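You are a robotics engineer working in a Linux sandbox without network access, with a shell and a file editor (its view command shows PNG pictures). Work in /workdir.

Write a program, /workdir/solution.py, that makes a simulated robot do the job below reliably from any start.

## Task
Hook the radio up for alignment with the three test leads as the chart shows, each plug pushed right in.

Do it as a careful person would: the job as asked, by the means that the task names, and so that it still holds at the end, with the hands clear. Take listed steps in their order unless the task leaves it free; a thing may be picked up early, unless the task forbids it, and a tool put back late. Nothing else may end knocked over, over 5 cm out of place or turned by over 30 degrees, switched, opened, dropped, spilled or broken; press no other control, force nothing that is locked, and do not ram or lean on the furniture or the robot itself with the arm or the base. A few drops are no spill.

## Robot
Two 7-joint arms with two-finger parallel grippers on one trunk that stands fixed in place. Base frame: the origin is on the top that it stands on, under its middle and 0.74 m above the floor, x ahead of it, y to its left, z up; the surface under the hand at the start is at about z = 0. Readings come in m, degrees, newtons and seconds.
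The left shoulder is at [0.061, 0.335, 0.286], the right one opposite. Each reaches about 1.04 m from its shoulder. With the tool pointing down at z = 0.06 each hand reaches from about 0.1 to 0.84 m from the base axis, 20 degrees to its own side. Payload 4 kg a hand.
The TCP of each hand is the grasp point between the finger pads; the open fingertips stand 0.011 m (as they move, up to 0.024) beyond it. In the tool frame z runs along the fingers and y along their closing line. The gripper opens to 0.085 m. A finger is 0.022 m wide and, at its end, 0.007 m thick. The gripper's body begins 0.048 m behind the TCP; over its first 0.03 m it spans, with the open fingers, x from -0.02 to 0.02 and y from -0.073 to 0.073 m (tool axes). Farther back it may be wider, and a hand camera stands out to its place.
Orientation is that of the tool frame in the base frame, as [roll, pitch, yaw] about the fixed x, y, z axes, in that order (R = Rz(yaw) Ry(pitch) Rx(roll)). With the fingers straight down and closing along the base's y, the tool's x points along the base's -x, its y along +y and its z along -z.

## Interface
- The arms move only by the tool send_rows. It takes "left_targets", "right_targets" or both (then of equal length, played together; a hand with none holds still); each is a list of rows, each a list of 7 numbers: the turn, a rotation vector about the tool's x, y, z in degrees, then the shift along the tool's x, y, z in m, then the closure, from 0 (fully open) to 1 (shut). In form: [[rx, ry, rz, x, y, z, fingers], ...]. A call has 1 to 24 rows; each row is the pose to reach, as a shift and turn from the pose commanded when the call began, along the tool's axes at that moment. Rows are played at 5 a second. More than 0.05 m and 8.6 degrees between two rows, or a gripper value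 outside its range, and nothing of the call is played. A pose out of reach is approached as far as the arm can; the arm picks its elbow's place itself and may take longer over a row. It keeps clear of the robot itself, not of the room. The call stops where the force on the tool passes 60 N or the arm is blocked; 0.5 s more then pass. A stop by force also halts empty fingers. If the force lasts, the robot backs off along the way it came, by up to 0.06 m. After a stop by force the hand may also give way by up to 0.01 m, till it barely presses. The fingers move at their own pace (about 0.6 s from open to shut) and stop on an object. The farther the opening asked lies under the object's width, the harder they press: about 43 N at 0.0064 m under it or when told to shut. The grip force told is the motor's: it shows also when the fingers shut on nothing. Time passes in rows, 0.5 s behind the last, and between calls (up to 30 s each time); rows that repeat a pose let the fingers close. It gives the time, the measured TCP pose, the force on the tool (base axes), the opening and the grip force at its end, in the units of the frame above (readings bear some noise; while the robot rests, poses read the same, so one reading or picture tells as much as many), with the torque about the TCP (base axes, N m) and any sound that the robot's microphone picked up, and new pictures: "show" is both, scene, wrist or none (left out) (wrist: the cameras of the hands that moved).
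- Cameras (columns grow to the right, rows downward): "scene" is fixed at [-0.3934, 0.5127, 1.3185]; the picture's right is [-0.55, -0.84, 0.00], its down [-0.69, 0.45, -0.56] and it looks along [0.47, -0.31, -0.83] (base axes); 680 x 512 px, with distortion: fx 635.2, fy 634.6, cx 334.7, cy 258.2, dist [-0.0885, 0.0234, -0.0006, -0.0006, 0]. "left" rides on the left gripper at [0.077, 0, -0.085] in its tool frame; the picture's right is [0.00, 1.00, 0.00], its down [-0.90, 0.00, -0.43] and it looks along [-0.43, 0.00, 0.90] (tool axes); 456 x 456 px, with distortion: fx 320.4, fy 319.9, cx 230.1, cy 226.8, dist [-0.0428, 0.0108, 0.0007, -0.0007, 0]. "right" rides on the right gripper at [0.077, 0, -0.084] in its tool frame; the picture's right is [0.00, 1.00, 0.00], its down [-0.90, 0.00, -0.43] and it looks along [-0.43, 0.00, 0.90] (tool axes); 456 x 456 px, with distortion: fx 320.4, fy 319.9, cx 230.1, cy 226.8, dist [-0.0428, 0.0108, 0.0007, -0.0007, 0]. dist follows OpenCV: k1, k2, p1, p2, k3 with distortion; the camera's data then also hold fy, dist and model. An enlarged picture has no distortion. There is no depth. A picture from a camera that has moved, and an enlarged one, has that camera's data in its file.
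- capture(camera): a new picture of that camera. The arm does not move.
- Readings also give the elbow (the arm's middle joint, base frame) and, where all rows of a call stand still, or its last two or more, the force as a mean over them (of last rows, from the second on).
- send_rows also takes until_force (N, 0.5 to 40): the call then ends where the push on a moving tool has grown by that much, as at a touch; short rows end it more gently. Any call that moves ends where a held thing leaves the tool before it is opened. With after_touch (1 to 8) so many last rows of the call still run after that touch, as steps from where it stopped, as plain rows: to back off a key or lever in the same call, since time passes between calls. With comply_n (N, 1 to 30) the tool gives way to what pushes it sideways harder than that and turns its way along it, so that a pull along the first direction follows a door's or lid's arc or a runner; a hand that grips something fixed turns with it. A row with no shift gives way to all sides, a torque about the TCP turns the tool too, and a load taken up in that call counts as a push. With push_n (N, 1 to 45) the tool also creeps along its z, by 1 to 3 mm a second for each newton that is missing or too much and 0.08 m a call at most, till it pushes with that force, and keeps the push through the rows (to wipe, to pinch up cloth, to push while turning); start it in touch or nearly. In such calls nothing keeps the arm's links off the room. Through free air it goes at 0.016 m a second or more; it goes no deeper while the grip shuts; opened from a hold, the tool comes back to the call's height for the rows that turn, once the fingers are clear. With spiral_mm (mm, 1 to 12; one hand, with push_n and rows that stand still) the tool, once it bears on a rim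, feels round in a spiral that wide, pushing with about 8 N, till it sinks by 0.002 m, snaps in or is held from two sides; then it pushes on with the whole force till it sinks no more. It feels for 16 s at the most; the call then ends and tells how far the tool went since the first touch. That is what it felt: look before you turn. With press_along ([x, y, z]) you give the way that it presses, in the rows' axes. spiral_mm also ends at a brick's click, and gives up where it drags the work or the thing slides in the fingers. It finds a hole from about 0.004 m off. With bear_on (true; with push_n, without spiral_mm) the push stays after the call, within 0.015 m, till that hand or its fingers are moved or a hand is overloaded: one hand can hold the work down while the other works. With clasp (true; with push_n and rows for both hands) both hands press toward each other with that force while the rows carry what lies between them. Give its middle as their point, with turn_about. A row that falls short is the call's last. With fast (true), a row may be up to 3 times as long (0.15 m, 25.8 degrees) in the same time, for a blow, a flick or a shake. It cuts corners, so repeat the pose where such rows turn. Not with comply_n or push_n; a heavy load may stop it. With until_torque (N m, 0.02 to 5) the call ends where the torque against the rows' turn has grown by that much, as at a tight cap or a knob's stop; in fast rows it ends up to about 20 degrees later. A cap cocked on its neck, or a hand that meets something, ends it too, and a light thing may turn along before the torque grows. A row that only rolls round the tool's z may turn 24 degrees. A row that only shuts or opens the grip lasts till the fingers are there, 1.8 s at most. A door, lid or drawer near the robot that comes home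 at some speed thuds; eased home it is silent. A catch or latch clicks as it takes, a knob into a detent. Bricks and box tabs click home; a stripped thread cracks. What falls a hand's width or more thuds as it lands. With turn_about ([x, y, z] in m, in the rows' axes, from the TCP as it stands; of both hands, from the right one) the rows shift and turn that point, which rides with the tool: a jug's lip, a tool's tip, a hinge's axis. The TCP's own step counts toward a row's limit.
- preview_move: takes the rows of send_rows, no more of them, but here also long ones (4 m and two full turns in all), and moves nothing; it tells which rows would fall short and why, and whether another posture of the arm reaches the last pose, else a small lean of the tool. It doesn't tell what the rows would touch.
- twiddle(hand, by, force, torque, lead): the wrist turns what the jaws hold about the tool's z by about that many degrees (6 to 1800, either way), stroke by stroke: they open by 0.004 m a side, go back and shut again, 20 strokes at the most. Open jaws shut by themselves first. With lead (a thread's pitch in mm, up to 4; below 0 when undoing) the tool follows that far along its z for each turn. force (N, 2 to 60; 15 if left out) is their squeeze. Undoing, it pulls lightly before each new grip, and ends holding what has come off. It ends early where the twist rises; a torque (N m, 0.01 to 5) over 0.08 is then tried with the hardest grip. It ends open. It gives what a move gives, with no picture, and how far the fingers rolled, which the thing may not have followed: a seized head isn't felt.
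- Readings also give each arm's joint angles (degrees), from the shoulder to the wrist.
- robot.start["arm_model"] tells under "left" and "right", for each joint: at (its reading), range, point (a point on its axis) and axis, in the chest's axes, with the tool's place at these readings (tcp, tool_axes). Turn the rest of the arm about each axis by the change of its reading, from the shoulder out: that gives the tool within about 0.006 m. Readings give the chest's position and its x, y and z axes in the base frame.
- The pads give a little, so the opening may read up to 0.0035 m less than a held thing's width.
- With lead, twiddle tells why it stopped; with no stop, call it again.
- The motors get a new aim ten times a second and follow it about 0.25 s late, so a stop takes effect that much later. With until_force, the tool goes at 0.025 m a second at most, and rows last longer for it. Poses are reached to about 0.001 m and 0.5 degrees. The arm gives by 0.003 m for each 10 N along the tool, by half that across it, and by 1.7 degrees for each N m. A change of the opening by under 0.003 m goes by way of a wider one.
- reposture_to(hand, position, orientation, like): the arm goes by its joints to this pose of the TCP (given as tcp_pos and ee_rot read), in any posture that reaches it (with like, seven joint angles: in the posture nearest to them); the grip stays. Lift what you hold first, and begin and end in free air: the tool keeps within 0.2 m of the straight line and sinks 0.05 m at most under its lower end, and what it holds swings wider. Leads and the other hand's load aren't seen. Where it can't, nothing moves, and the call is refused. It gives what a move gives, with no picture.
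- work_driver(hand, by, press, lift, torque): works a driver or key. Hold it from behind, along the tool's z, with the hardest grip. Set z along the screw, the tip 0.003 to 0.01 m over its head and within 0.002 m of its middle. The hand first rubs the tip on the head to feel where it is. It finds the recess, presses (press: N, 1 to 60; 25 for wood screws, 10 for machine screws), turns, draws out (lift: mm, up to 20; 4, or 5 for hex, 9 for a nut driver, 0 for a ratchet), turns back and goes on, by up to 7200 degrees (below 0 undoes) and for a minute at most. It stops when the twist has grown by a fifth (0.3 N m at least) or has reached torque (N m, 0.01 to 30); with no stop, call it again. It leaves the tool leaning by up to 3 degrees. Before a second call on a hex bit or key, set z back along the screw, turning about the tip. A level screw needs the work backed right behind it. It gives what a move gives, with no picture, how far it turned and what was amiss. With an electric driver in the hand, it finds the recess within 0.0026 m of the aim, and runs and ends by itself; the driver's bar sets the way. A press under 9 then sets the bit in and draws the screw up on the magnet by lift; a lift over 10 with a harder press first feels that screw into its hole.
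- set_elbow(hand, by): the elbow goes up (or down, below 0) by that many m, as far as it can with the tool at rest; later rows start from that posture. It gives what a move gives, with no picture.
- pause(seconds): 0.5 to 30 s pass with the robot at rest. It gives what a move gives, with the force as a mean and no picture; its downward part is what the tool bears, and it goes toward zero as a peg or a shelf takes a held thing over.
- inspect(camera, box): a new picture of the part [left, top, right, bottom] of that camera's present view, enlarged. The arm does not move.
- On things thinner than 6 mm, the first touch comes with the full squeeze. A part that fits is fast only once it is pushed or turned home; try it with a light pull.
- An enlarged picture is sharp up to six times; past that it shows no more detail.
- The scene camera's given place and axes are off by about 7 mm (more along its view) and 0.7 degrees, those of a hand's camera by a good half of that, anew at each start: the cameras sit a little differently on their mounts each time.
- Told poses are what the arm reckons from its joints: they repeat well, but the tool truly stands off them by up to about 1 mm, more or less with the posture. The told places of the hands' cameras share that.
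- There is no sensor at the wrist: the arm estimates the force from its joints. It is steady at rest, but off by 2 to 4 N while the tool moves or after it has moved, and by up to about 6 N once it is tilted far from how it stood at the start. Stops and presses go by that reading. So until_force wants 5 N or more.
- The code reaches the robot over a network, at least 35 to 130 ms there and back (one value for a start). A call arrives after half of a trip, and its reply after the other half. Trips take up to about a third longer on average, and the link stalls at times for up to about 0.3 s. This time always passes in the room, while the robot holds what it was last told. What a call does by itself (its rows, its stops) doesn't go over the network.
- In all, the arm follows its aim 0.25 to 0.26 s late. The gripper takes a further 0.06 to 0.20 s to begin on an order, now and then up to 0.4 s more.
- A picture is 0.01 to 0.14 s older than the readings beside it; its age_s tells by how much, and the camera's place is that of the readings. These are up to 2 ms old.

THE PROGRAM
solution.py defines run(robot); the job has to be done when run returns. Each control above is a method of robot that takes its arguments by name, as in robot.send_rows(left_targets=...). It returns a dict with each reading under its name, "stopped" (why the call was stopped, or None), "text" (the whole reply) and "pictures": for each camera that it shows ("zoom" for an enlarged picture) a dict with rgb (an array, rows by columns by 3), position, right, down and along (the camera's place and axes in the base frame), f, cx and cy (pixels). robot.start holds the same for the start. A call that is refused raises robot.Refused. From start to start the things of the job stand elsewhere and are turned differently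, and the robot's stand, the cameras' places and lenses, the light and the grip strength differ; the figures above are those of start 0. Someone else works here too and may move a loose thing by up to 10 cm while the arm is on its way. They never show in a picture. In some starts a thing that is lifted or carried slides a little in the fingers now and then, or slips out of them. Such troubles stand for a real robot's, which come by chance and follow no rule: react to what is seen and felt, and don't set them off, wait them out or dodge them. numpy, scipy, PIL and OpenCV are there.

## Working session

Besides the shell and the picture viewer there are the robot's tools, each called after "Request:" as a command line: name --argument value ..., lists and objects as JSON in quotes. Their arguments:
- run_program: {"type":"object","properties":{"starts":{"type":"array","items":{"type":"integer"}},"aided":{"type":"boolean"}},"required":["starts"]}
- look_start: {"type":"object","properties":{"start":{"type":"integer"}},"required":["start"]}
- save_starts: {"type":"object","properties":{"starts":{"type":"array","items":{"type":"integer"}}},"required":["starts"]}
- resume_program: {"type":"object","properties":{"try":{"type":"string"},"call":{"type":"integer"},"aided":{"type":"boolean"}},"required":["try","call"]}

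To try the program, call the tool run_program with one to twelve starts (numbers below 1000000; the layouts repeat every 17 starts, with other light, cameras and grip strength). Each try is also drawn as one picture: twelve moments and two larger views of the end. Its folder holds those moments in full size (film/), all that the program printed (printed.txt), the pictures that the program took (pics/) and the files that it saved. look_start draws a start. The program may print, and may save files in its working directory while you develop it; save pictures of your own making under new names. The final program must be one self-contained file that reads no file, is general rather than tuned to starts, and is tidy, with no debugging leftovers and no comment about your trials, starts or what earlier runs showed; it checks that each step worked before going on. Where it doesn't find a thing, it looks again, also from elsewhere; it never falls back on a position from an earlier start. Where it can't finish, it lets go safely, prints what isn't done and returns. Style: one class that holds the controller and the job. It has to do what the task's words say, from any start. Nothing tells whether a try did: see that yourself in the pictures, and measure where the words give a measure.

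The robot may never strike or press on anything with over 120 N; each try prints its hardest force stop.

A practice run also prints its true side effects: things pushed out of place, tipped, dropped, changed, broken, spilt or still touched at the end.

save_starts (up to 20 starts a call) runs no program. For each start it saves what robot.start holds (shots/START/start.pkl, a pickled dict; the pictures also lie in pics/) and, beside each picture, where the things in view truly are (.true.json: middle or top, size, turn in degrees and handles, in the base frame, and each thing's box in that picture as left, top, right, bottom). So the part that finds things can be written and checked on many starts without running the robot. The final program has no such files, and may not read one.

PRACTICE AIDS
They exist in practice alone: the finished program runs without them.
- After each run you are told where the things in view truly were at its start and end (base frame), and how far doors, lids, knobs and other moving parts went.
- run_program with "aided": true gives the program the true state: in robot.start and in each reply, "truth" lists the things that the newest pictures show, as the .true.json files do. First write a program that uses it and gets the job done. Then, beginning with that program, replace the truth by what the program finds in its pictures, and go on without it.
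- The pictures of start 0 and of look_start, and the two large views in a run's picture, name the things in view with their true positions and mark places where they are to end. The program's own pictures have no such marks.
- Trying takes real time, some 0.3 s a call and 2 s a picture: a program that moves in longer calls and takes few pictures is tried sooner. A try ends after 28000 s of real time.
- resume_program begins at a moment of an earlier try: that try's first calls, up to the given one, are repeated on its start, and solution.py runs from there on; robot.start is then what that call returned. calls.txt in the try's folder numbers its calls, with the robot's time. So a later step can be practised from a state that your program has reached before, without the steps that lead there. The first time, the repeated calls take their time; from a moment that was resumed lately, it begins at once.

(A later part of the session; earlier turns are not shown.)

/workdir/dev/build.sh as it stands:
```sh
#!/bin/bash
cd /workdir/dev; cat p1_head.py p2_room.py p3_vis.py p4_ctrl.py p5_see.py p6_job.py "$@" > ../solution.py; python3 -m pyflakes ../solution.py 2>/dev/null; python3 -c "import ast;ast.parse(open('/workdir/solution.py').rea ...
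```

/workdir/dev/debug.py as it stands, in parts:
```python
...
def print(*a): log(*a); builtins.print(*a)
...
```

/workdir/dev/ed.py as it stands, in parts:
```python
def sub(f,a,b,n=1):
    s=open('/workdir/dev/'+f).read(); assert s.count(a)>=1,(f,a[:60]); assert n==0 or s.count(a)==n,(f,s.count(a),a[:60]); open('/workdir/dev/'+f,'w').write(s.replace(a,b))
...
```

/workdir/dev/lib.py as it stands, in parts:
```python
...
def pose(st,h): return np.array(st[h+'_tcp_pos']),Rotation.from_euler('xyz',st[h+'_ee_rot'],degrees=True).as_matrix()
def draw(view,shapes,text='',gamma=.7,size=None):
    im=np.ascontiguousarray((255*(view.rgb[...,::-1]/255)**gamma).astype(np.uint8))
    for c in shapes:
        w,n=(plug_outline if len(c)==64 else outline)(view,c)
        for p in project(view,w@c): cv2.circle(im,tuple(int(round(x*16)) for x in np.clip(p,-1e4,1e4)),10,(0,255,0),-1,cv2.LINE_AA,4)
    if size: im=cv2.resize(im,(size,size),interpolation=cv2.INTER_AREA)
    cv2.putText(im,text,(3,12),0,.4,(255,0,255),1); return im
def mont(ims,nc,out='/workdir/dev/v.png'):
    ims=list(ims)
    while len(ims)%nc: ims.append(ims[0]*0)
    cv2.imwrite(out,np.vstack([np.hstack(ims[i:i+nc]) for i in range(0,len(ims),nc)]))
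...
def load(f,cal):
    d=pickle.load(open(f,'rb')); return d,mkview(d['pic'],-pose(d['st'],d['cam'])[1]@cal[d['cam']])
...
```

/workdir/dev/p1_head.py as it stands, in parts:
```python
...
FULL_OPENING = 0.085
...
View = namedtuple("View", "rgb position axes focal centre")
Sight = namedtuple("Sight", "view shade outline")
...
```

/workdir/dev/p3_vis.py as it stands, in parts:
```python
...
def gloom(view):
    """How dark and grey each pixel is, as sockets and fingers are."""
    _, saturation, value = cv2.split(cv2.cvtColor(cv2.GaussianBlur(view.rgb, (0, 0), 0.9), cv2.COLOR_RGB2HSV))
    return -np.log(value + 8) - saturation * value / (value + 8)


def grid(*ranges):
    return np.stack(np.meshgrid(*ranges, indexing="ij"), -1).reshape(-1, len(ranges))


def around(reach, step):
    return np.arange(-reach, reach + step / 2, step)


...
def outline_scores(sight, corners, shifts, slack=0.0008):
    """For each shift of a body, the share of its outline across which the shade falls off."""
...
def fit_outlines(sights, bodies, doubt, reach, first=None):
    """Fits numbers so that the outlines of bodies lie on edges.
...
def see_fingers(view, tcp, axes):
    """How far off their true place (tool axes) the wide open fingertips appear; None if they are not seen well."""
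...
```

View /workdir/runs/018_start28/film.png

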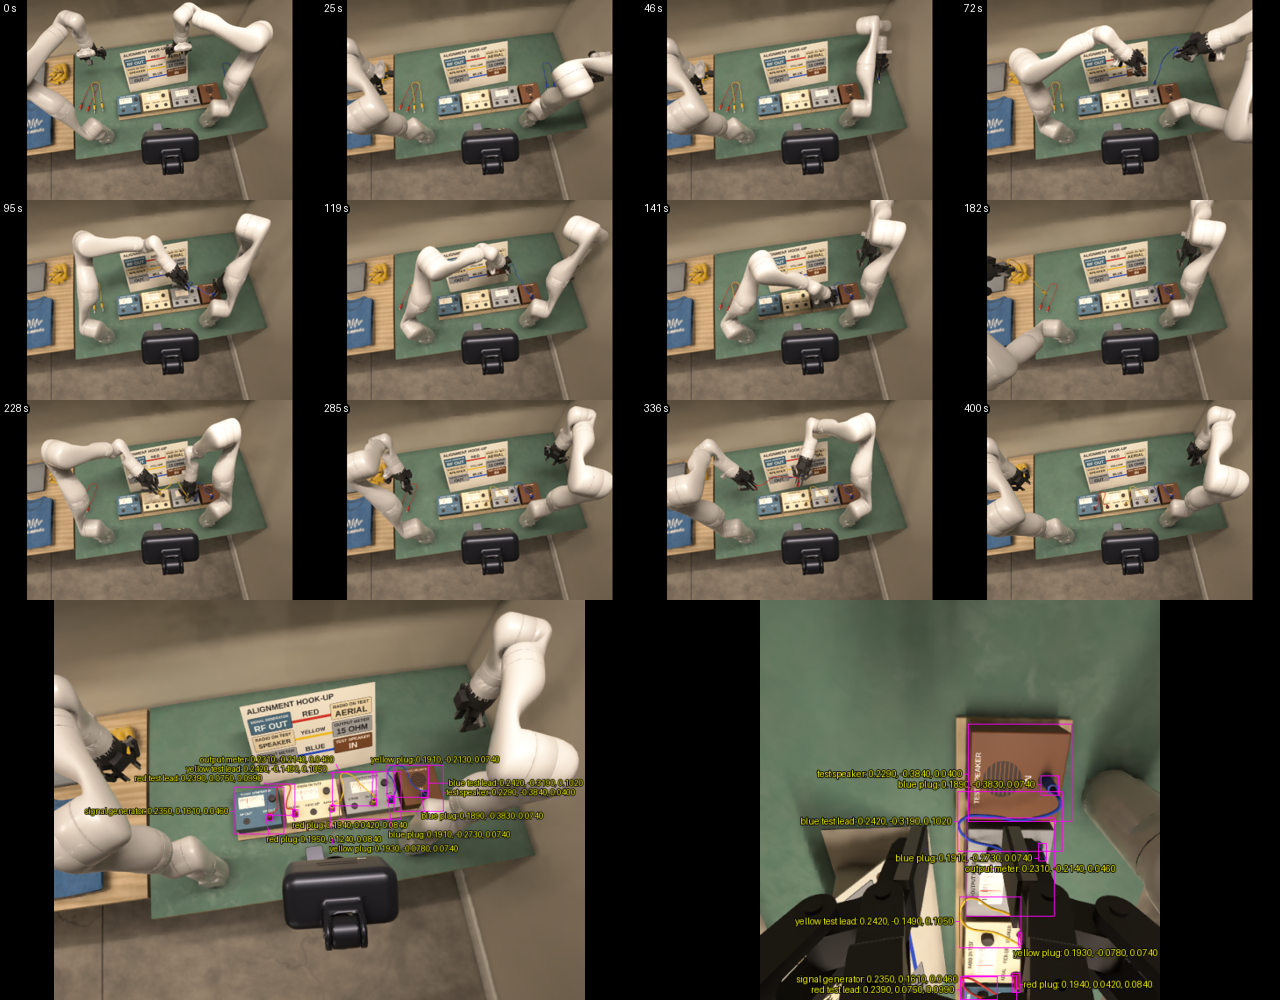

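Request:
run_program --starts '[19,40,61,83]' --aided true

```text
start 19: the program ran to its end; ended at 400 s after 235 calls; force stops 0; side effects: none; picture: runs/019_start19/film.png
truly, at the start (base frame, m): red test lead middle [0.288, 0.58, 0.003]; red plug middle [0.195, 0.624, 0.007], turned -120.0 degrees; red plug middle [0.167, 0.576, 0.007], turned -120.0 degrees; yellow test lead middle [0.434, 0.533, 0.003]; yellow plug middle [0.308, 0.546, 0.007], turned -84.0 degrees; yellow plug middle [0.314, 0.492, 0.007], turned -84.0 degrees; blue test lead middle [0.29, -0.385, 0.003]; blue plug middle [0.167, -0.415, 0.007], turned -64.0 degrees; blue plug middle [0.192, -0.464, 0.007], turned -64.0 degrees; hook-up chart middle [0.444, 0.036, 0.133], turned -91.0 degrees; output meter middle [0.23, -0.052, 0.046], turned -90.0 degrees; portable radio middle [0.23, 0.143, 0.046], turned -90.0 degrees; test board middle [0.23, 0.055, 0.006], turned -90.0 degrees; test speaker middle [0.23, -0.222, 0.04], turned -90.0 degrees; signal generator middle [0.23, 0.323, 0.046], turned -90.0 degrees
truly, at the end (base frame, m): red test lead middle [0.236, 0.24, 0.102]; red plug middle [0.19, 0.285, 0.084], turned 121.0 degrees; red plug middle [0.19, 0.203, 0.084], turned 45.0 degrees; yellow test lead middle [0.228, 0.009, 0.101]; yellow plug middle [0.19, 0.083, 0.074], turned 110.0 degrees; yellow plug middle [0.19, -0.052, 0.074], turned 66.0 degrees; blue test lead middle [0.234, -0.166, 0.103]; blue plug middle [0.19, -0.112, 0.074], turned 151.0 degrees; blue plug middle [0.19, -0.222, 0.074], turned 69.0 degrees; signal generator middle [0.23, 0.323, 0.046], turned -90.0 degrees; test speaker middle [0.23, -0.222, 0.04], turned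 -90.0 degrees; portable radio middle [0.23, 0.143, 0.046], turned -90.0 degrees
All six plugs are in.

start 40: the program ran to its end; ended at 432 s after 247 calls; force stops 0; side effects: none; picture: runs/019_start40/film.png
truly, at the start (base frame, m): red test lead middle [0.466, 0.724, 0.003]; red plug middle [0.351, 0.705, 0.007], turned -67.0 degrees; red plug middle [0.372, 0.654, 0.007], turned -67.0 degrees; yellow test lead middle [0.256, 0.616, 0.003]; yellow plug middle [0.129, 0.612, 0.007], turned -76.0 degrees; yellow plug middle [0.143, 0.559, 0.007], turned -76.0 degrees; blue test lead middle [0.29, -0.298, 0.003]; blue plug middle [0.207, -0.393, 0.007], turned -54.0 degrees; hook-up chart middle [0.439, 0.123, 0.133], turned -89.0 degrees; output meter middle [0.236, 0.01, 0.046], turned -90.0 degrees; test board middle [0.235, 0.117, 0.006], turned -90.0 degrees; portable radio middle [0.234, 0.205, 0.046], turned -90.0 degrees; test speaker middle [0.237, -0.16, 0.04], turned -90.0 degrees; signal generator middle [0.233, 0.385, 0.046], turned -90.0 degrees
truly, at the end (base frame, m): red test lead middle [0.247, 0.291, 0.103]; red plug middle [0.193, 0.347, 0.084], turned 142.0 degrees; red plug middle [0.194, 0.265, 0.084], turned 14.0 degrees; yellow test lead middle [0.234, 0.072, 0.1]; yellow plug middle [0.195, 0.145, 0.074], turned 111.0 degrees; yellow plug middle [0.195, 0.009, 0.074], turned 70.0 degrees; blue test lead middle [0.24, -0.097, 0.1]; blue plug middle [0.196, -0.05, 0.074], turned 139.0 degrees; blue plug middle [0.197, -0.16, 0.074], turned 69.0 degrees; signal generator middle [0.233, 0.385, 0.046], turned -90.0 degrees; test speaker middle [0.237, -0.16, 0.04], turned -90.0 degrees; portable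 radio middle [0.234, 0.205, 0.046], turned -90.0 degrees; hook-up chart middle [0.439, 0.123, 0.133], turned -89.0 degrees
All six plugs are in.

start 61: the program ran to its end; ended at 386 s after 229 calls; force stops 0; side effects: none; picture: runs/019_start61/film.png
truly, at the start (base frame, m): red test lead middle [0.427, 0.304, 0.003]; red plug middle [0.357, 0.397, 0.007], turned -129.0 degrees; red plug middle [0.322, 0.354, 0.007], turned -129.0 degrees; yellow test lead middle [0.257, 0.212, 0.003]; yellow plug middle [0.158, 0.29, 0.007], turned -116.0 degrees; yellow plug middle [0.134, 0.241, 0.007], turned -116.0 degrees; blue test lead middle [0.312, -0.604, 0.003]; blue plug middle [0.193, -0.647, 0.007], turned -57.0 degrees; blue plug middle [0.224, -0.693, 0.007], turned -57.0 degrees; signal generator middle [0.231, 0.057, 0.046], turned -89.0 degrees; test speaker middle [0.238, -0.488, 0.04], turned -89.0 degrees; hook-up chart middle [0.45, -0.2, 0.133], turned -93.0 degrees; portable radio middle [0.233, -0.123, 0.046], turned -89.0 degrees
truly, at the end (base frame, m): red test lead middle [0.242, -0.02, 0.102]; red plug middle [0.191, 0.018, 0.084], turned 120.0 degrees; red plug middle [0.192, -0.064, 0.084], turned 11.0 degrees; yellow test lead middle [0.247, -0.251, 0.103]; yellow plug middle [0.194, -0.184, 0.074], turned 171.0 degrees; yellow plug middle [0.196, -0.319, 0.074], turned 55.0 degrees; blue test lead middle [0.245, -0.423, 0.101]; blue plug middle [0.196, -0.379, 0.074], turned 142.0 degrees; blue plug middle [0.198, -0.489, 0.074], turned 39.0 degrees; test speaker middle [0.238, -0.488, 0.04], turned -89.0 degrees; output meter middle [0.236, -0.318, 0.046], turned -89.0 degrees; hook-up chart middle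 [0.45, -0.2, 0.133], turned -93.0 degrees; test board middle [0.234, -0.211, 0.006], turned -89.0 degrees; folded blue t-shirt middle [0.239, 0.738, 0.029], turned -89.0 degrees; yellow polishing cloth middle [0.569, 0.56, 0.017], its own corners [[0.551, 0.566, 0.001], [0.525, 0.49, 0.001], [0.629, 0.551, 0.001], [0.66, 0.613, 0.001]], 22% lying open; folded blue t-shirt middle [0.246, 0.741, 0.009], turned -91.0 degrees
All six plugs are in.

start 83: the program ran to its end; ended at 54 s after 19 calls; force stops 0; side effects: none; picture: runs/019_start83/film.png
truly, at the start (base frame, m): red test lead middle [0.349, 0.456, 0.003]; red plug middle [0.247, 0.511, 0.007], turned -105.0 degrees; red plug middle [0.233, 0.458, 0.007], turned -105.0 degrees; yellow test lead middle [0.401, 0.316, 0.003]; yellow plug middle [0.299, 0.392, 0.007], turned -114.0 degrees; yellow plug middle [0.277, 0.342, 0.007], turned -114.0 degrees; blue test lead middle [0.458, -0.63, 0.003]; blue plug middle [0.361, -0.55, 0.007], turned -117.0 degrees; blue plug middle [0.336, -0.599, 0.007], turned -117.0 degrees; hook-up chart middle [0.449, -0.078, 0.133], turned -93.0 degrees; signal generator middle [0.237, 0.181, 0.046], turned -90.0 degrees; output meter middle [0.235, -0.194, 0.046], turned -90.0 degrees; portable radio middle [0.236, 0.001, 0.046], turned -90.0 degrees; test board middle [0.236, -0.087, 0.006], turned -90.0 degrees; test speaker middle [0.235, -0.364, 0.04], turned -90.0 degrees
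truly, at the end (base frame, m): red test lead middle [0.349, 0.456, 0.003]; red plug middle [0.247, 0.511, 0.007], turned -105.0 degrees; red plug middle [0.233, 0.458, 0.007], turned -105.0 degrees; yellow test lead middle [0.401, 0.316, 0.003]; yellow plug middle [0.299, 0.392, 0.007], turned -114.0 degrees; yellow plug middle [0.277, 0.342, 0.007], turned -114.0 degrees; blue test lead middle [0.458, -0.63, 0.003]; blue plug middle [0.361, -0.55, 0.007], turned -117.0 degrees; blue plug middle [0.336, -0.599, 0.007], turned -117.0 degrees; output meter middle [0.235, -0.194, 0.046], turned -90.0 degrees; signal generator middle [0.237, 0.181, 0.046], turned -90.0 degrees; test speaker middle [0.235, -0.364, 0.04], turned -90.0 degrees; hook-up chart middle [0.449, -0.078, 0.133], turned -93.0 degrees; test board middle [0.236, -0.087, 0.006], turned -90.0 degrees; portable radio middle [0.236, 0.001, 0.046], turned -90.0 degrees
Stopped: the instruments are not found.
Not done: red plug in RF OUT, red plug in AERIAL, yellow plug in SPEAKER, yellow plug in 15 OHM, blue plug in OUT, blue plug in IN
```

```bash
cd /workdir; cat runs/019_start83/log.txt; ls runs/019_start83; for s in 19 40 61; do grep -E "Setback|see_fingers|push|^   !|wall" runs/019_start$s/log.txt | grep -v "None snap"; done; cat dev/pk.py; cat dev/lib.py
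```

```text
  #0 2.7 left look over the bench [0.205 0.18  0.395] way 180 q [  5 -20 -27 104  -6  90 149] w 0.0851 cpu 0.4
    look 2 survey left 
      see_fingers [ 3.  -3.4 -6.6]
  #2 6.8 right look over the bench [ 0.149 -0.179  0.384] way -180 q [  6 -35 -30 110  -9  88 146] w 0.0851 cpu 0.3
    look 4 survey right 
      see_fingers None
  #4 11.6 left look over the bench [0.245 0.316 0.401] way 150 q [ 84 -36  32 106  21 100 158] w 0.0851 cpu 0.3
    look 6 survey left 
      see_fingers [-0.1 -0.5 -0.1]
  #6 26.9 right look over the bench [ 0.201 -0.345  0.383] way 150 q [ -32  -32    2  115  -12   90 -118] w 0.0851 cpu 0.3
    look 9 survey right 
      see_fingers None
  #9 43.0 left look over the bench [0.16  0.313 0.39 ] way 100 q [  0 -32  13 113  -8  98 -90] w 0.0851 cpu 0.4
    look 13 survey left 
      see_fingers [-0.1  0.2  0.1]
  #13 46.3 right look over the bench [ 0.174 -0.254  0.395] way 100 q [ -14  -29  -14  109  -12   99 -101] w 0.0851 cpu 0.3
    look 15 survey right 
      see_fingers None
  #15 49.8 left look over the bench [0.217 0.225 0.389] way 150 q [ -24  -34  -19  112  -20   88 -145] w 0.0851 cpu 0.4
    look 17 survey left 
      see_fingers [ 0.  -0.2 -0. ]
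  #17 53.4 right look over the bench [ 0.221 -0.225  0.383] way 150 q [ -33  -36  -21  113  -22   89 -138] w 0.0851 cpu 0.4
    look 19 survey right 
      see_fingers None
Stopped: the instruments are not found.
Not done: red plug in RF OUT, red plug in AERIAL, yellow plug in SPEAKER, yellow plug in 15 OHM, blue plug in OUT, blue plug in IN
wall 65 {'send_rows': [8, 29.8], 'inspect': [8, 12.7], 'reposture_to': [3, 18.5]} cpu 4.677021899
calls.txt
d002_survey_left.pkl
d004_survey_right.pkl
d006_survey_left.pkl
d009_survey_right.pkl
d013_survey_left.pkl
d015_survey_right.pkl
d017_survey_left.pkl
d019_survey_right.pkl
film
film.png
log.txt
pics
printed.txt
solution.py
      see_fingers [ 3.1  6.7 -4.4]
      see_fingers [ 6.2  0.  -5.5]
   push True True [ 0.2 -0.5 16. ]
   push True True [ 0.   0.  14.7]
   push True True [-0.1 -0.1 15.9]
   push True True [ 0.3  0.3 16. ]
   push True True [ 0.2 -0.2 16.1]
   push True True [-0.1  0.1 15.9]
wall 719 {'send_rows': [142, 587.3], 'inspect': [83, 71.0], 'reposture_to': [1, 2.4], 'pause': [9, 20.3]} cpu 39.62318175
      see_fingers None
      see_fingers [ 4.7 -2.4  9.2]
      see_fingers None
      see_fingers [-0.  -0.1  0.1]
      see_fingers [-2.7 -2.7  1.5]
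      see_fingers [-0.2 -0.  -0.3]
   push True True [ 0.   0.2 15.5]
   push True True [-0.   0.4 15.8]
   push True True [ 0.3 -0.2 15.6]
   push True True [ 0.1  0.3 15.8]
   push True True [ 0.1 -0.3 15.6]
   push True True [ 0.3 -0.2 15.7]
wall 766 {'send_rows': [140, 587.2], 'inspect': [92, 86.7], 'reposture_to': [4, 23.7], 'pause': [11, 26.2]} cpu 44.171042889
      see_fingers [ 3.6 -0.5  5.1]
      see_fingers [ 2.   3.  -5.1]
   push True True [ 0.2  0.1 15.6]
   push True True [ 0.4 -1.  15.8]
   push True True [-0.  -0.2 15.4]
   push True True [ 0.2 -0.3 15.7]
   push True True [ 0.3 -0.6 15.5]
   push True True [ 0.1 -0.1 15.7]
wall 701 {'send_rows': [140, 569.0], 'inspect': [79, 74.7], 'reposture_to': [3, 8.0], 'pause': [7, 11.7]} cpu 38.046280391
import sys,pickle,numpy as np,cv2
out,nc,sz=sys.argv[1],int(sys.argv[2]),int(sys.argv[3])
ims=[]
for f in sys.argv[4:]:
    d=pickle.load(open(f,'rb')); im=cv2.resize(np.ascontiguousarray(d['view'][0][...,::-1]),(sz,sz),interpolation=cv2.INTER_AREA)
    cv2.putText(im,f.split('/')[-1][:-4],(3,12),0,.4,(255,255,255),1); ims.append(im)
while len(ims)%nc: ims.append(ims[0]*0)
cv2.imwrite(out,np.vstack([np.hstack(ims[i:i+nc]) for i in range(0,len(ims),nc)]))
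import pickle,glob,json,sys,time
for _f in ('p1_head','p2_room','p3_vis'): exec(compile(open(f'/workdir/dev/{_f}.py').read(),_f,'exec'))
np.set_printoptions(suppress=True,linewidth=200,precision=2)
def mkview(p,shift=np.zeros(3)):
    rgb=p['rgb']
    if 'dist' in p:
        K=np.array([[p['f'],0,p['cx']],[0,p['fy'],p['cy']],[0,0,1]]); K2=K.copy(); K2[1,1]=p['f']
        rgb=cv2.undistort(rgb,K,np.array(p['dist']),None,K2)
    A=picture_axes(p)
    return View(np.float32(rgb),np.array(p['position'])+shift,A,p['f'],np.array([p['cx'],p['cy']]))
def pose(st,h): return np.array(st[h+'_tcp_pos']),Rotation.from_euler('xyz',st[h+'_ee_rot'],degrees=True).as_matrix()
def draw(view,shapes,text='',gamma=.7,size=None):
    im=np.ascontiguousarray((255*(view.rgb[...,::-1]/255)**gamma).astype(np.uint8))
    for c in shapes:
        w,n=(plug_outline if len(c)==64 else outline)(view,c)
        for p in project(view,w@c): cv2.circle(im,tuple(int(round(x*16)) for x in np.clip(p,-1e4,1e4)),10,(0,255,0),-1,cv2.LINE_AA,4)
    if size: im=cv2.resize(im,(size,size),interpolation=cv2.INTER_AREA)
    cv2.putText(im,text,(3,12),0,.4,(255,0,255),1); return im
def mont(ims,nc,out='/workdir/dev/v.png'):
    ims=list(ims)
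    while len(ims)%nc: ims.append(ims[0]*0)
    cv2.imwrite(out,np.vstack([np.hstack(ims[i:i+nc]) for i in range(0,len(ims),nc)]))
def tplaces(T):
    out={}
    for t in T:
        for k in INSTRUMENTS:
            if k in t['name']: out[k]=np.array([*t['centre'][:2],t.get('yaw',0)+90])
    return out
def tsock(places,name):
    k,o=SOCKETS[name]; return placed(places[k],np.array([SOCKET_ROW,o,PANEL_HEIGHT]))
def calib(run):
    out={}
    for h,k in (('right',2),('left',5)):
        d=pickle.load(open(glob.glob(f'{run}/d00{k}_*')[0],'rb')); out[h]=see_fingers(mkview(d['pic']),*pose(d['st'],h))
    return out
def load(f,cal):
    d=pickle.load(open(f,'rb')); return d,mkview(d['pic'],-pose(d['st'],d['cam'])[1]@cal[d['cam']])
def tplugs(T,colour):
    out=[]
    for t in T:
        if t['name']==colour+' plug':
            ti=np.radians(t['tilt']); d=heading(t['yaw']+270)*np.sin(ti)-UP*np.cos(ti)
            if t['tilt']<30: d=-UP
            out.append((plug_at(np.array(t['centre'])-d*(PIN_LENGTH[colour]-.01)/2,d),t))
    return out
DBG={}
def tplace(T,name):
    t=[t for t in T if t['name']==name][0]; return np.array([*t['centre'][:2],t['yaw']+90])
def tchart(T):
    pl=tplace(T,'hook-up chart'); return np.r_[placed(pl,np.array([-.0965,0,0]))[:2],pl[2]]
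```

```bash
cd /workdir; python3 dev/pk.py dev/v.png 3 456 runs/019_start83/d002* runs/019_start83/d004* runs/019_start83/d009* runs/019_start83/d015* runs/019_start40/d002* $(ls runs/019_start40/d*survey_left* | sed -n 2p) && echo ok
```

```text
Traceback (most recent call last):
  File "/workdir/dev/pk.py", line 5, in <module>
    d=pickle.load(open(f,'rb')); im=cv2.resize(np.ascontiguousarray(d['view'][0][...,::-1]),(sz,sz),interpolation=cv2.INTER_AREA)
                  ~~~~^^^^^^^^
FileNotFoundError: [Errno 2] No such file or directory: 'runs/019_start40/d002*'
```

View /workdir/dev/v.png

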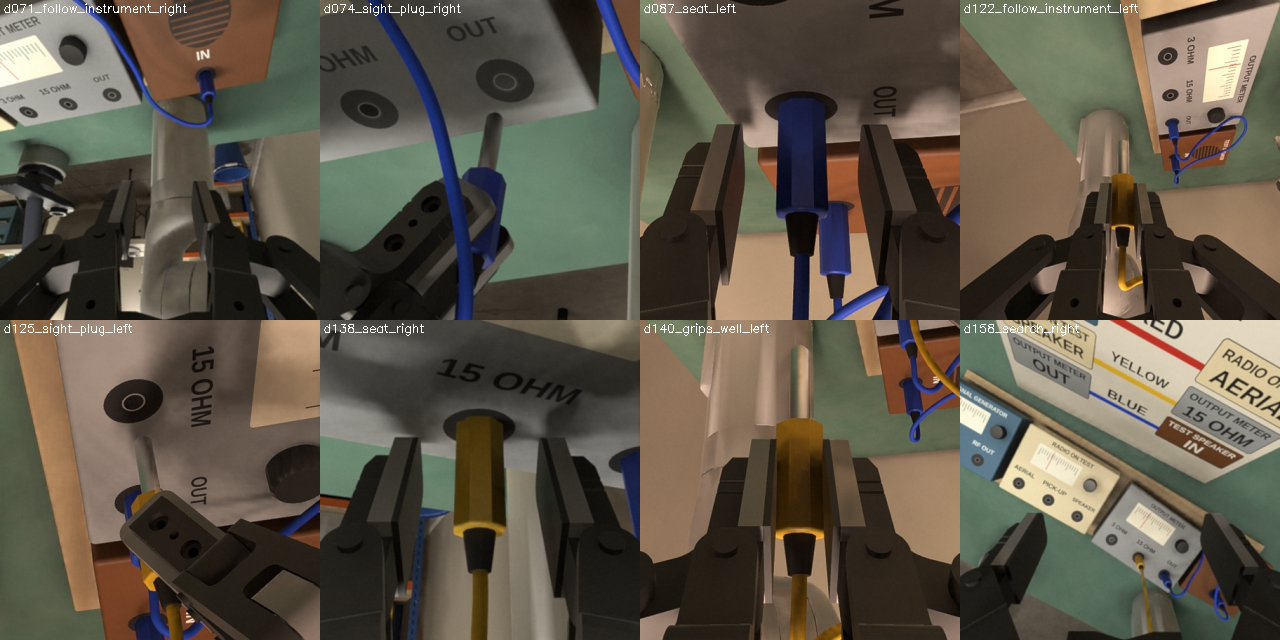

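```bash
cd /workdir; python3 dev/pk.py dev/v.png 3 456 runs/019_start83/d002* runs/019_start83/d004* runs/019_start83/d009* runs/019_start83/d015*  $(ls runs/019_start40/d*survey_left* | sed -n 1,2p) && echo ok
```

```text
ok
```

View /workdir/dev/v.png

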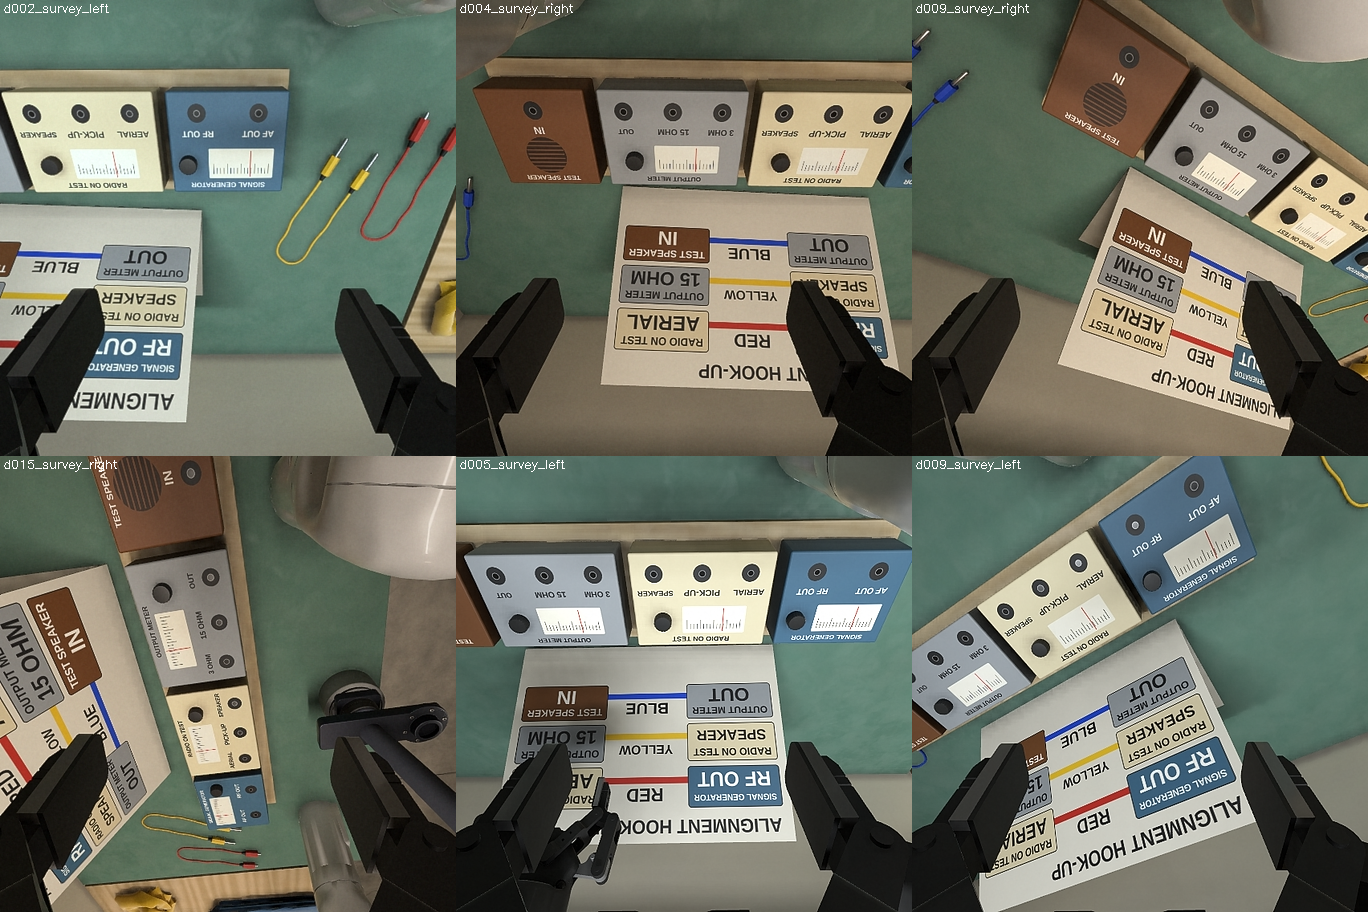

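```bash
cd /workdir; cat > dev/t.py <<'E'
exec(open('/workdir/dev/lib.py').read())
def sf(view,tcp,axes):
    edge = np.array([(-10.7, 0, -35), (-10.7, 0, -3.3), (-9.7, 0, -1), (-7.4, 0, 0), (7.4, 0, 0), (9.7, 0, -1),
                     (9.7, 6, -1)]) / 1000 + [0, FULL_OPENING / 2, 0.011]
    fingers, sight = [tcp + (edge * [1, side, 1]) @ axes.T for side in (-1, 1)], Sight(view, gloom(view), outline)
    shifts = grid(around(0.011, 0.001), around(0.011, 0.001), around(0.021, 0.0015)) @ view.axes.T
    sc=sum(outline_scores(sight, finger, shifts) for finger in fingers)
    first = shifts[sc.argmax()]
    shift, shares = fit_outlines([sight] * 2, lambda shift: fingers + shift, [0.005] * 3, 0.0005, first)
    return shift,shares,first,sc.max(),fingers
ims=[]
for f in sorted(glob.glob('runs/01[89]*/d*survey*')):
    d=pickle.load(open(f,'rb')); v=View(np.float32(d['view'][0]),*d['view'][1:]); tcp,A=pose(d['st'],d['cam'])
    s,sh,first,m,fg=sf(v,tcp,A); print(f,s@A*1000,first@v.axes*1000,sh,round(m,2))
    if sh.min()<.36 and len(ims)<4: ims.append(cv2.resize(draw(v,fg+s,f)[260:400],None,fx=2.5,fy=2.5))
mont(ims,1)
E
python3 dev/t.py
```

```text
runs/018_start28/d002_survey_left.pkl [0.65 0.91 2.26] [ 1. -2.  0.] [0.49 0.53] 1.06
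runs/018_start28/d004_survey_right.pkl [3.97 1.49 0.53] [ 2. -4. -3.] [0.51 0.5 ] 1.08
runs/019_start19/d005_survey_left.pkl [ 3.09  6.73 -4.38] [ 7. -1. -3.] [0.35 0.51] 1.02
runs/019_start19/d007_survey_right.pkl [ 6.21  0.05 -5.53] [ 1. -3. -9.] [0.46 0.39] 1.08
runs/019_start40/d005_survey_left.pkl [-2.8  -2.61  2.  ] [-3.  1. -0.] [0.27 0.49] 0.83
runs/019_start40/d007_survey_right.pkl [ 4.7  -2.36  9.23] [-2.  -9.   4.5] [0.54 0.45] 1.07
runs/019_start40/d009_survey_left.pkl [-2.83 -2.52  1.84] [-2.   1.   1.5] [0.32 0.52] 1.1
runs/019_start40/d012_survey_right.pkl [-0.04 -0.08  0.06] [ 0.  -1.  -1.5] [0.55 0.43] 1.12
runs/019_start40/d016_survey_left.pkl [-2.67 -2.73  1.54] [-2.   1.   1.5] [0.53 0.42] 1.16
runs/019_start40/d018_survey_right.pkl [-0.17 -0.03 -0.26] [0. 1. 0.] [0.43 0.42] 0.93
runs/019_start61/d002_survey_left.pkl [ 3.61 -0.45  5.08] [ 0.  -6.   1.5] [0.48 0.49] 1.09
runs/019_start61/d005_survey_right.pkl [ 1.96  3.02 -5.06] [ 3.  -1.  -7.5] [0.49 0.53] 1.09
runs/019_start83/d002_survey_left.pkl [ 2.99 -3.36 -6.59] [-3. -1. -9.] [0.44 0.52] 1.12
runs/019_start83/d004_survey_right.pkl [ 3.32 -4.19 -1.64] [-4.  -3.  -4.5] [0.52 0.32] 1.01
runs/019_start83/d006_survey_left.pkl [-0.1  -0.49 -0.08] [ 0.  -1.  -1.5] [0.5  0.54] 1.14
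runs/019_start83/d009_survey_right.pkl [ 3.3  -4.07 -1.48] [-4.  -3.  -4.5] [0.53 0.29] 1.07
runs/019_start83/d013_survey_left.pkl [-0.07  0.17  0.06] [ 1.  -0.  -1.5] [0.51 0.49] 1.15
runs/019_start83/d015_survey_right.pkl [ 3.07 -4.24 -1.32] [-4.  -3.  -4.5] [0.36 0.33] 0.98
runs/019_start83/d017_survey_left.pkl [ 0.02 -0.2  -0.02] [ 0. -1. -3.] [0.44 0.54] 1.12
runs/019_start83/d019_survey_right.pkl [ 3.23 -4.26 -1.31] [-4. -3. -6.] [0.51 0.33] 1.07
```

View /workdir/dev/v.png

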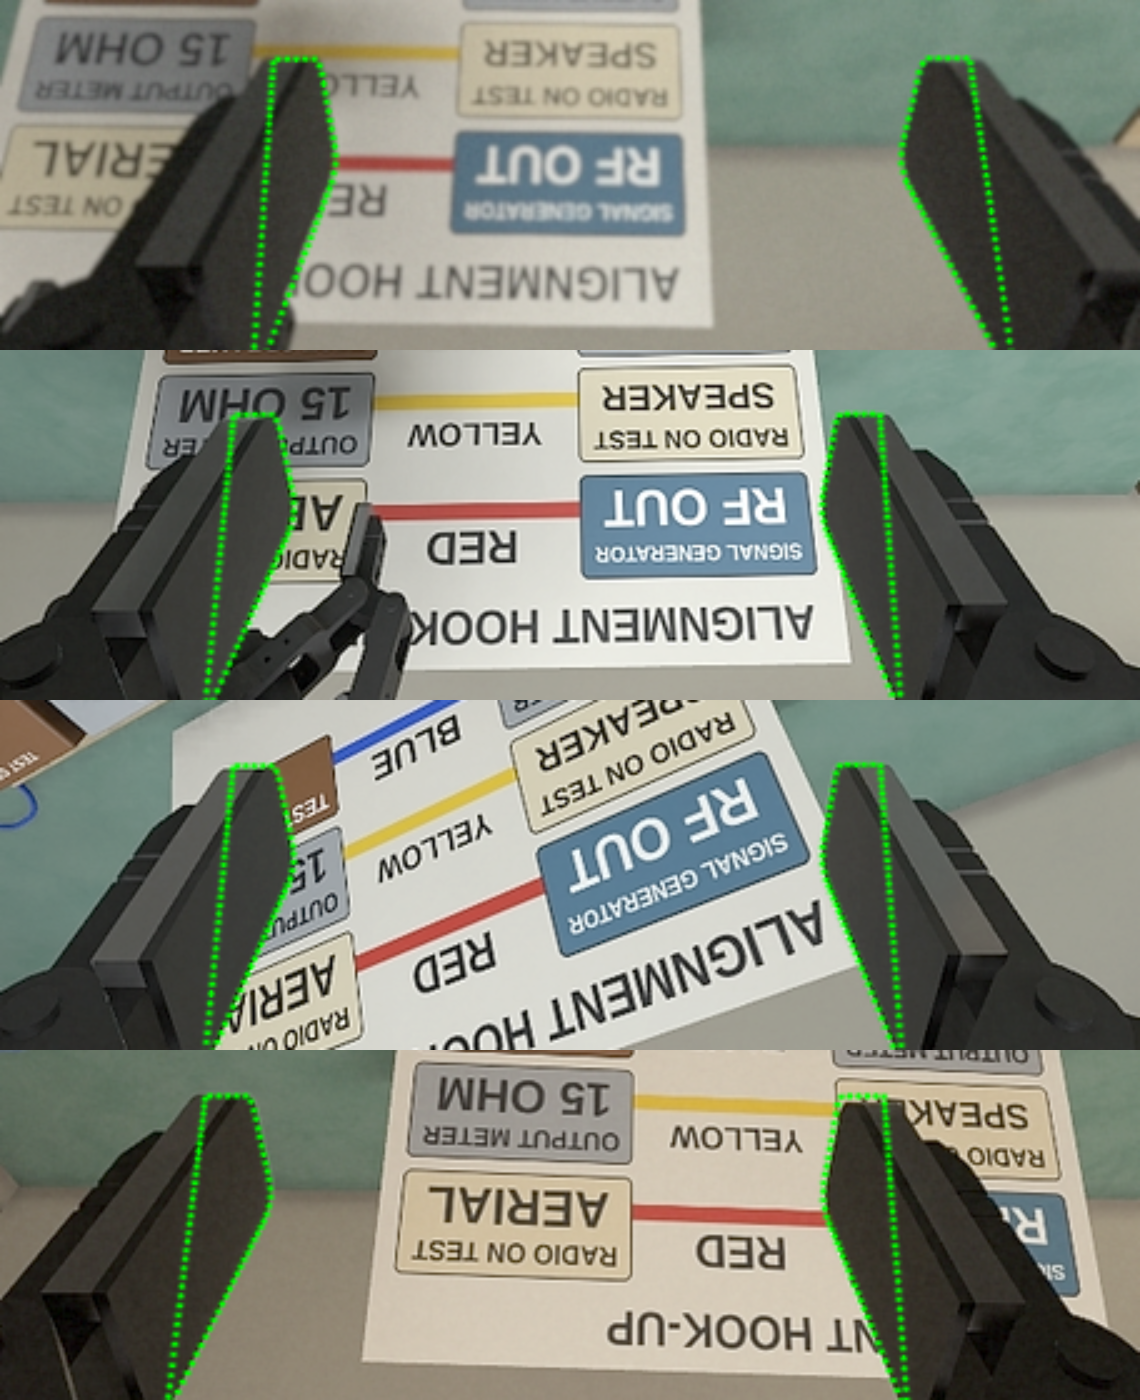

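```bash
cd /workdir/dev; cat ed.py; python3 - <<'E'
from ed import *
sub('p3_vis.py','''    shift, shares = fit_outlines([sight] * 2, lambda shift: fingers + shift, [0.005] * 3, 0.0005, first)
    return shift @ axes if shares.min() > 0.35 else None''','''    roll = np.outer([-1, 1], view.axes[:, 1])[:, None]
    numbers, shares = fit_outlines([sight] * 2, lambda numbers: fingers + numbers[:3] + numbers[3] * roll,
                                   [0.005, 0.005, 0.005, 0.0005], 0.0005, np.r_[first, 0])
    return numbers[:3] @ axes if shares.min() > 0.25 else None''')
E
cd ..; cat > dev/t.py <<'E'
exec(open('/workdir/dev/lib.py').read())
F=fit_outlines
def fit_outlines(*a):
    r=F(*a); print(r[0][3]*1000,r[1],end=' '); return r
for f in sorted(glob.glob('runs/01[3-9]*/d*survey*')):
    d=pickle.load(open(f,'rb')); v=View(np.float32(d['view'][0]),*d['view'][1:]); tcp,A=pose(d['st'],d['cam'])
    print(see_fingers(v,tcp,A)*1000,f)
E
python3 dev/t.py; cd dev; ./build.sh debug.py
```

```text
def sub(f,a,b,n=1):
    s=open('/workdir/dev/'+f).read(); assert s.count(a)>=1,(f,a[:60]); assert n==0 or s.count(a)==n,(f,s.count(a),a[:60]); open('/workdir/dev/'+f,'w').write(s.replace(a,b))
def func(f,name,text):
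    import re
    s=open('/workdir/dev/'+f).read(); m=re.search(r'^( *)def '+name+r'\(',s,re.M); ind=m.group(1)
    e=re.search(r'\n+(?= {0,%d}\S)'%len(ind),s[m.end():]); end=m.end()+e.start() if e else len(s)-1
    if text.strip(): s=s[:m.start()]+text.strip('\n')+s[end:]
    else: s=s[:m.start()].rstrip('\n')+s[end:]
    open('/workdir/dev/'+f,'w').write(s)
0.12585450895902114 [0.49 0.54] [4.85 0.34 0.99] runs/013_start11/d002_survey_left.pkl
0.04296769701079403 [0.54 0.52] [-0.99 -4.48 -6.29] runs/013_start11/d004_survey_right.pkl
0.02829723469592745 [0.47 0.53] [0.71 0.92 2.29] runs/017_start28/d002_survey_left.pkl
0.29871105218411304 [0.52 0.53] [3.91 1.67 0.49] runs/017_start28/d004_survey_right.pkl
-0.006292194515338016 [0.49 0.53] [0.65 0.9  2.26] runs/018_start28/d002_survey_left.pkl
0.2521427051059221 [0.53 0.53] [3.96 1.57 0.5 ] runs/018_start28/d004_survey_right.pkl
0.2372388407747776 [0.37 0.53] [ 3.12  6.77 -4.43] runs/019_start19/d005_survey_left.pkl
0.5378792286468266 [0.52 0.53] [ 6.12  0.23 -5.61] runs/019_start19/d007_survey_right.pkl
-0.12672559406714928 [0.28 0.5 ] [-2.86 -2.62  2.01] runs/019_start40/d005_survey_left.pkl
-0.17836911374649145 [0.55 0.45] [ 4.72 -2.42  9.32] runs/019_start40/d007_survey_right.pkl
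-0.2896888601079053 [0.36 0.53] [-2.94 -2.57  1.78] runs/019_start40/d009_survey_left.pkl
-0.1956282759062596 [0.56 0.46] [-0.04 -0.14  0.14] runs/019_start40/d012_survey_right.pkl
-0.37253653015318056 [0.54 0.39] [-2.63 -2.86  1.89] runs/019_start40/d016_survey_left.pkl
-0.32058433101034645 [0.44 0.4 ] [-0.1  -0.15  0.1 ] runs/019_start40/d018_survey_right.pkl
0.34246919836907114 [0.52 0.53] [ 3.61 -0.37  5.06] runs/019_start61/d002_survey_left.pkl
-0.039416877017376825 [0.49 0.53] [ 1.95  3.01 -5.07] runs/019_start61/d005_survey_right.pkl
-0.26598510669800607 [0.5  0.53] [ 2.95 -3.43 -6.68] runs/019_start83/d002_survey_left.pkl
0.5483621807241561 [0.54 0.47] [ 3.18 -4.02 -2.02] runs/019_start83/d004_survey_right.pkl
-0.025705245287702506 [0.5  0.54] [-0.1  -0.49 -0.08] runs/019_start83/d006_survey_left.pkl
0.5627116009222742 [0.54 0.41] [ 3.11 -3.91 -1.88] runs/019_start83/d009_survey_right.pkl
-0.014305918012542456 [0.51 0.49] [-0.07  0.17  0.07] runs/019_start83/d013_survey_left.pkl
0.6962892096883672 [0.36 0.48] [ 2.96 -3.99 -2.01] runs/019_start83/d015_survey_right.pkl
0.004228431658935764 [0.44 0.54] [ 0.02 -0.2  -0.02] runs/019_start83/d017_survey_left.pkl
0.5820722024536007 [0.51 0.43] [ 3.15 -4.02 -1.97] runs/019_start83/d019_survey_right.pkl
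1472 ../solution.py
```

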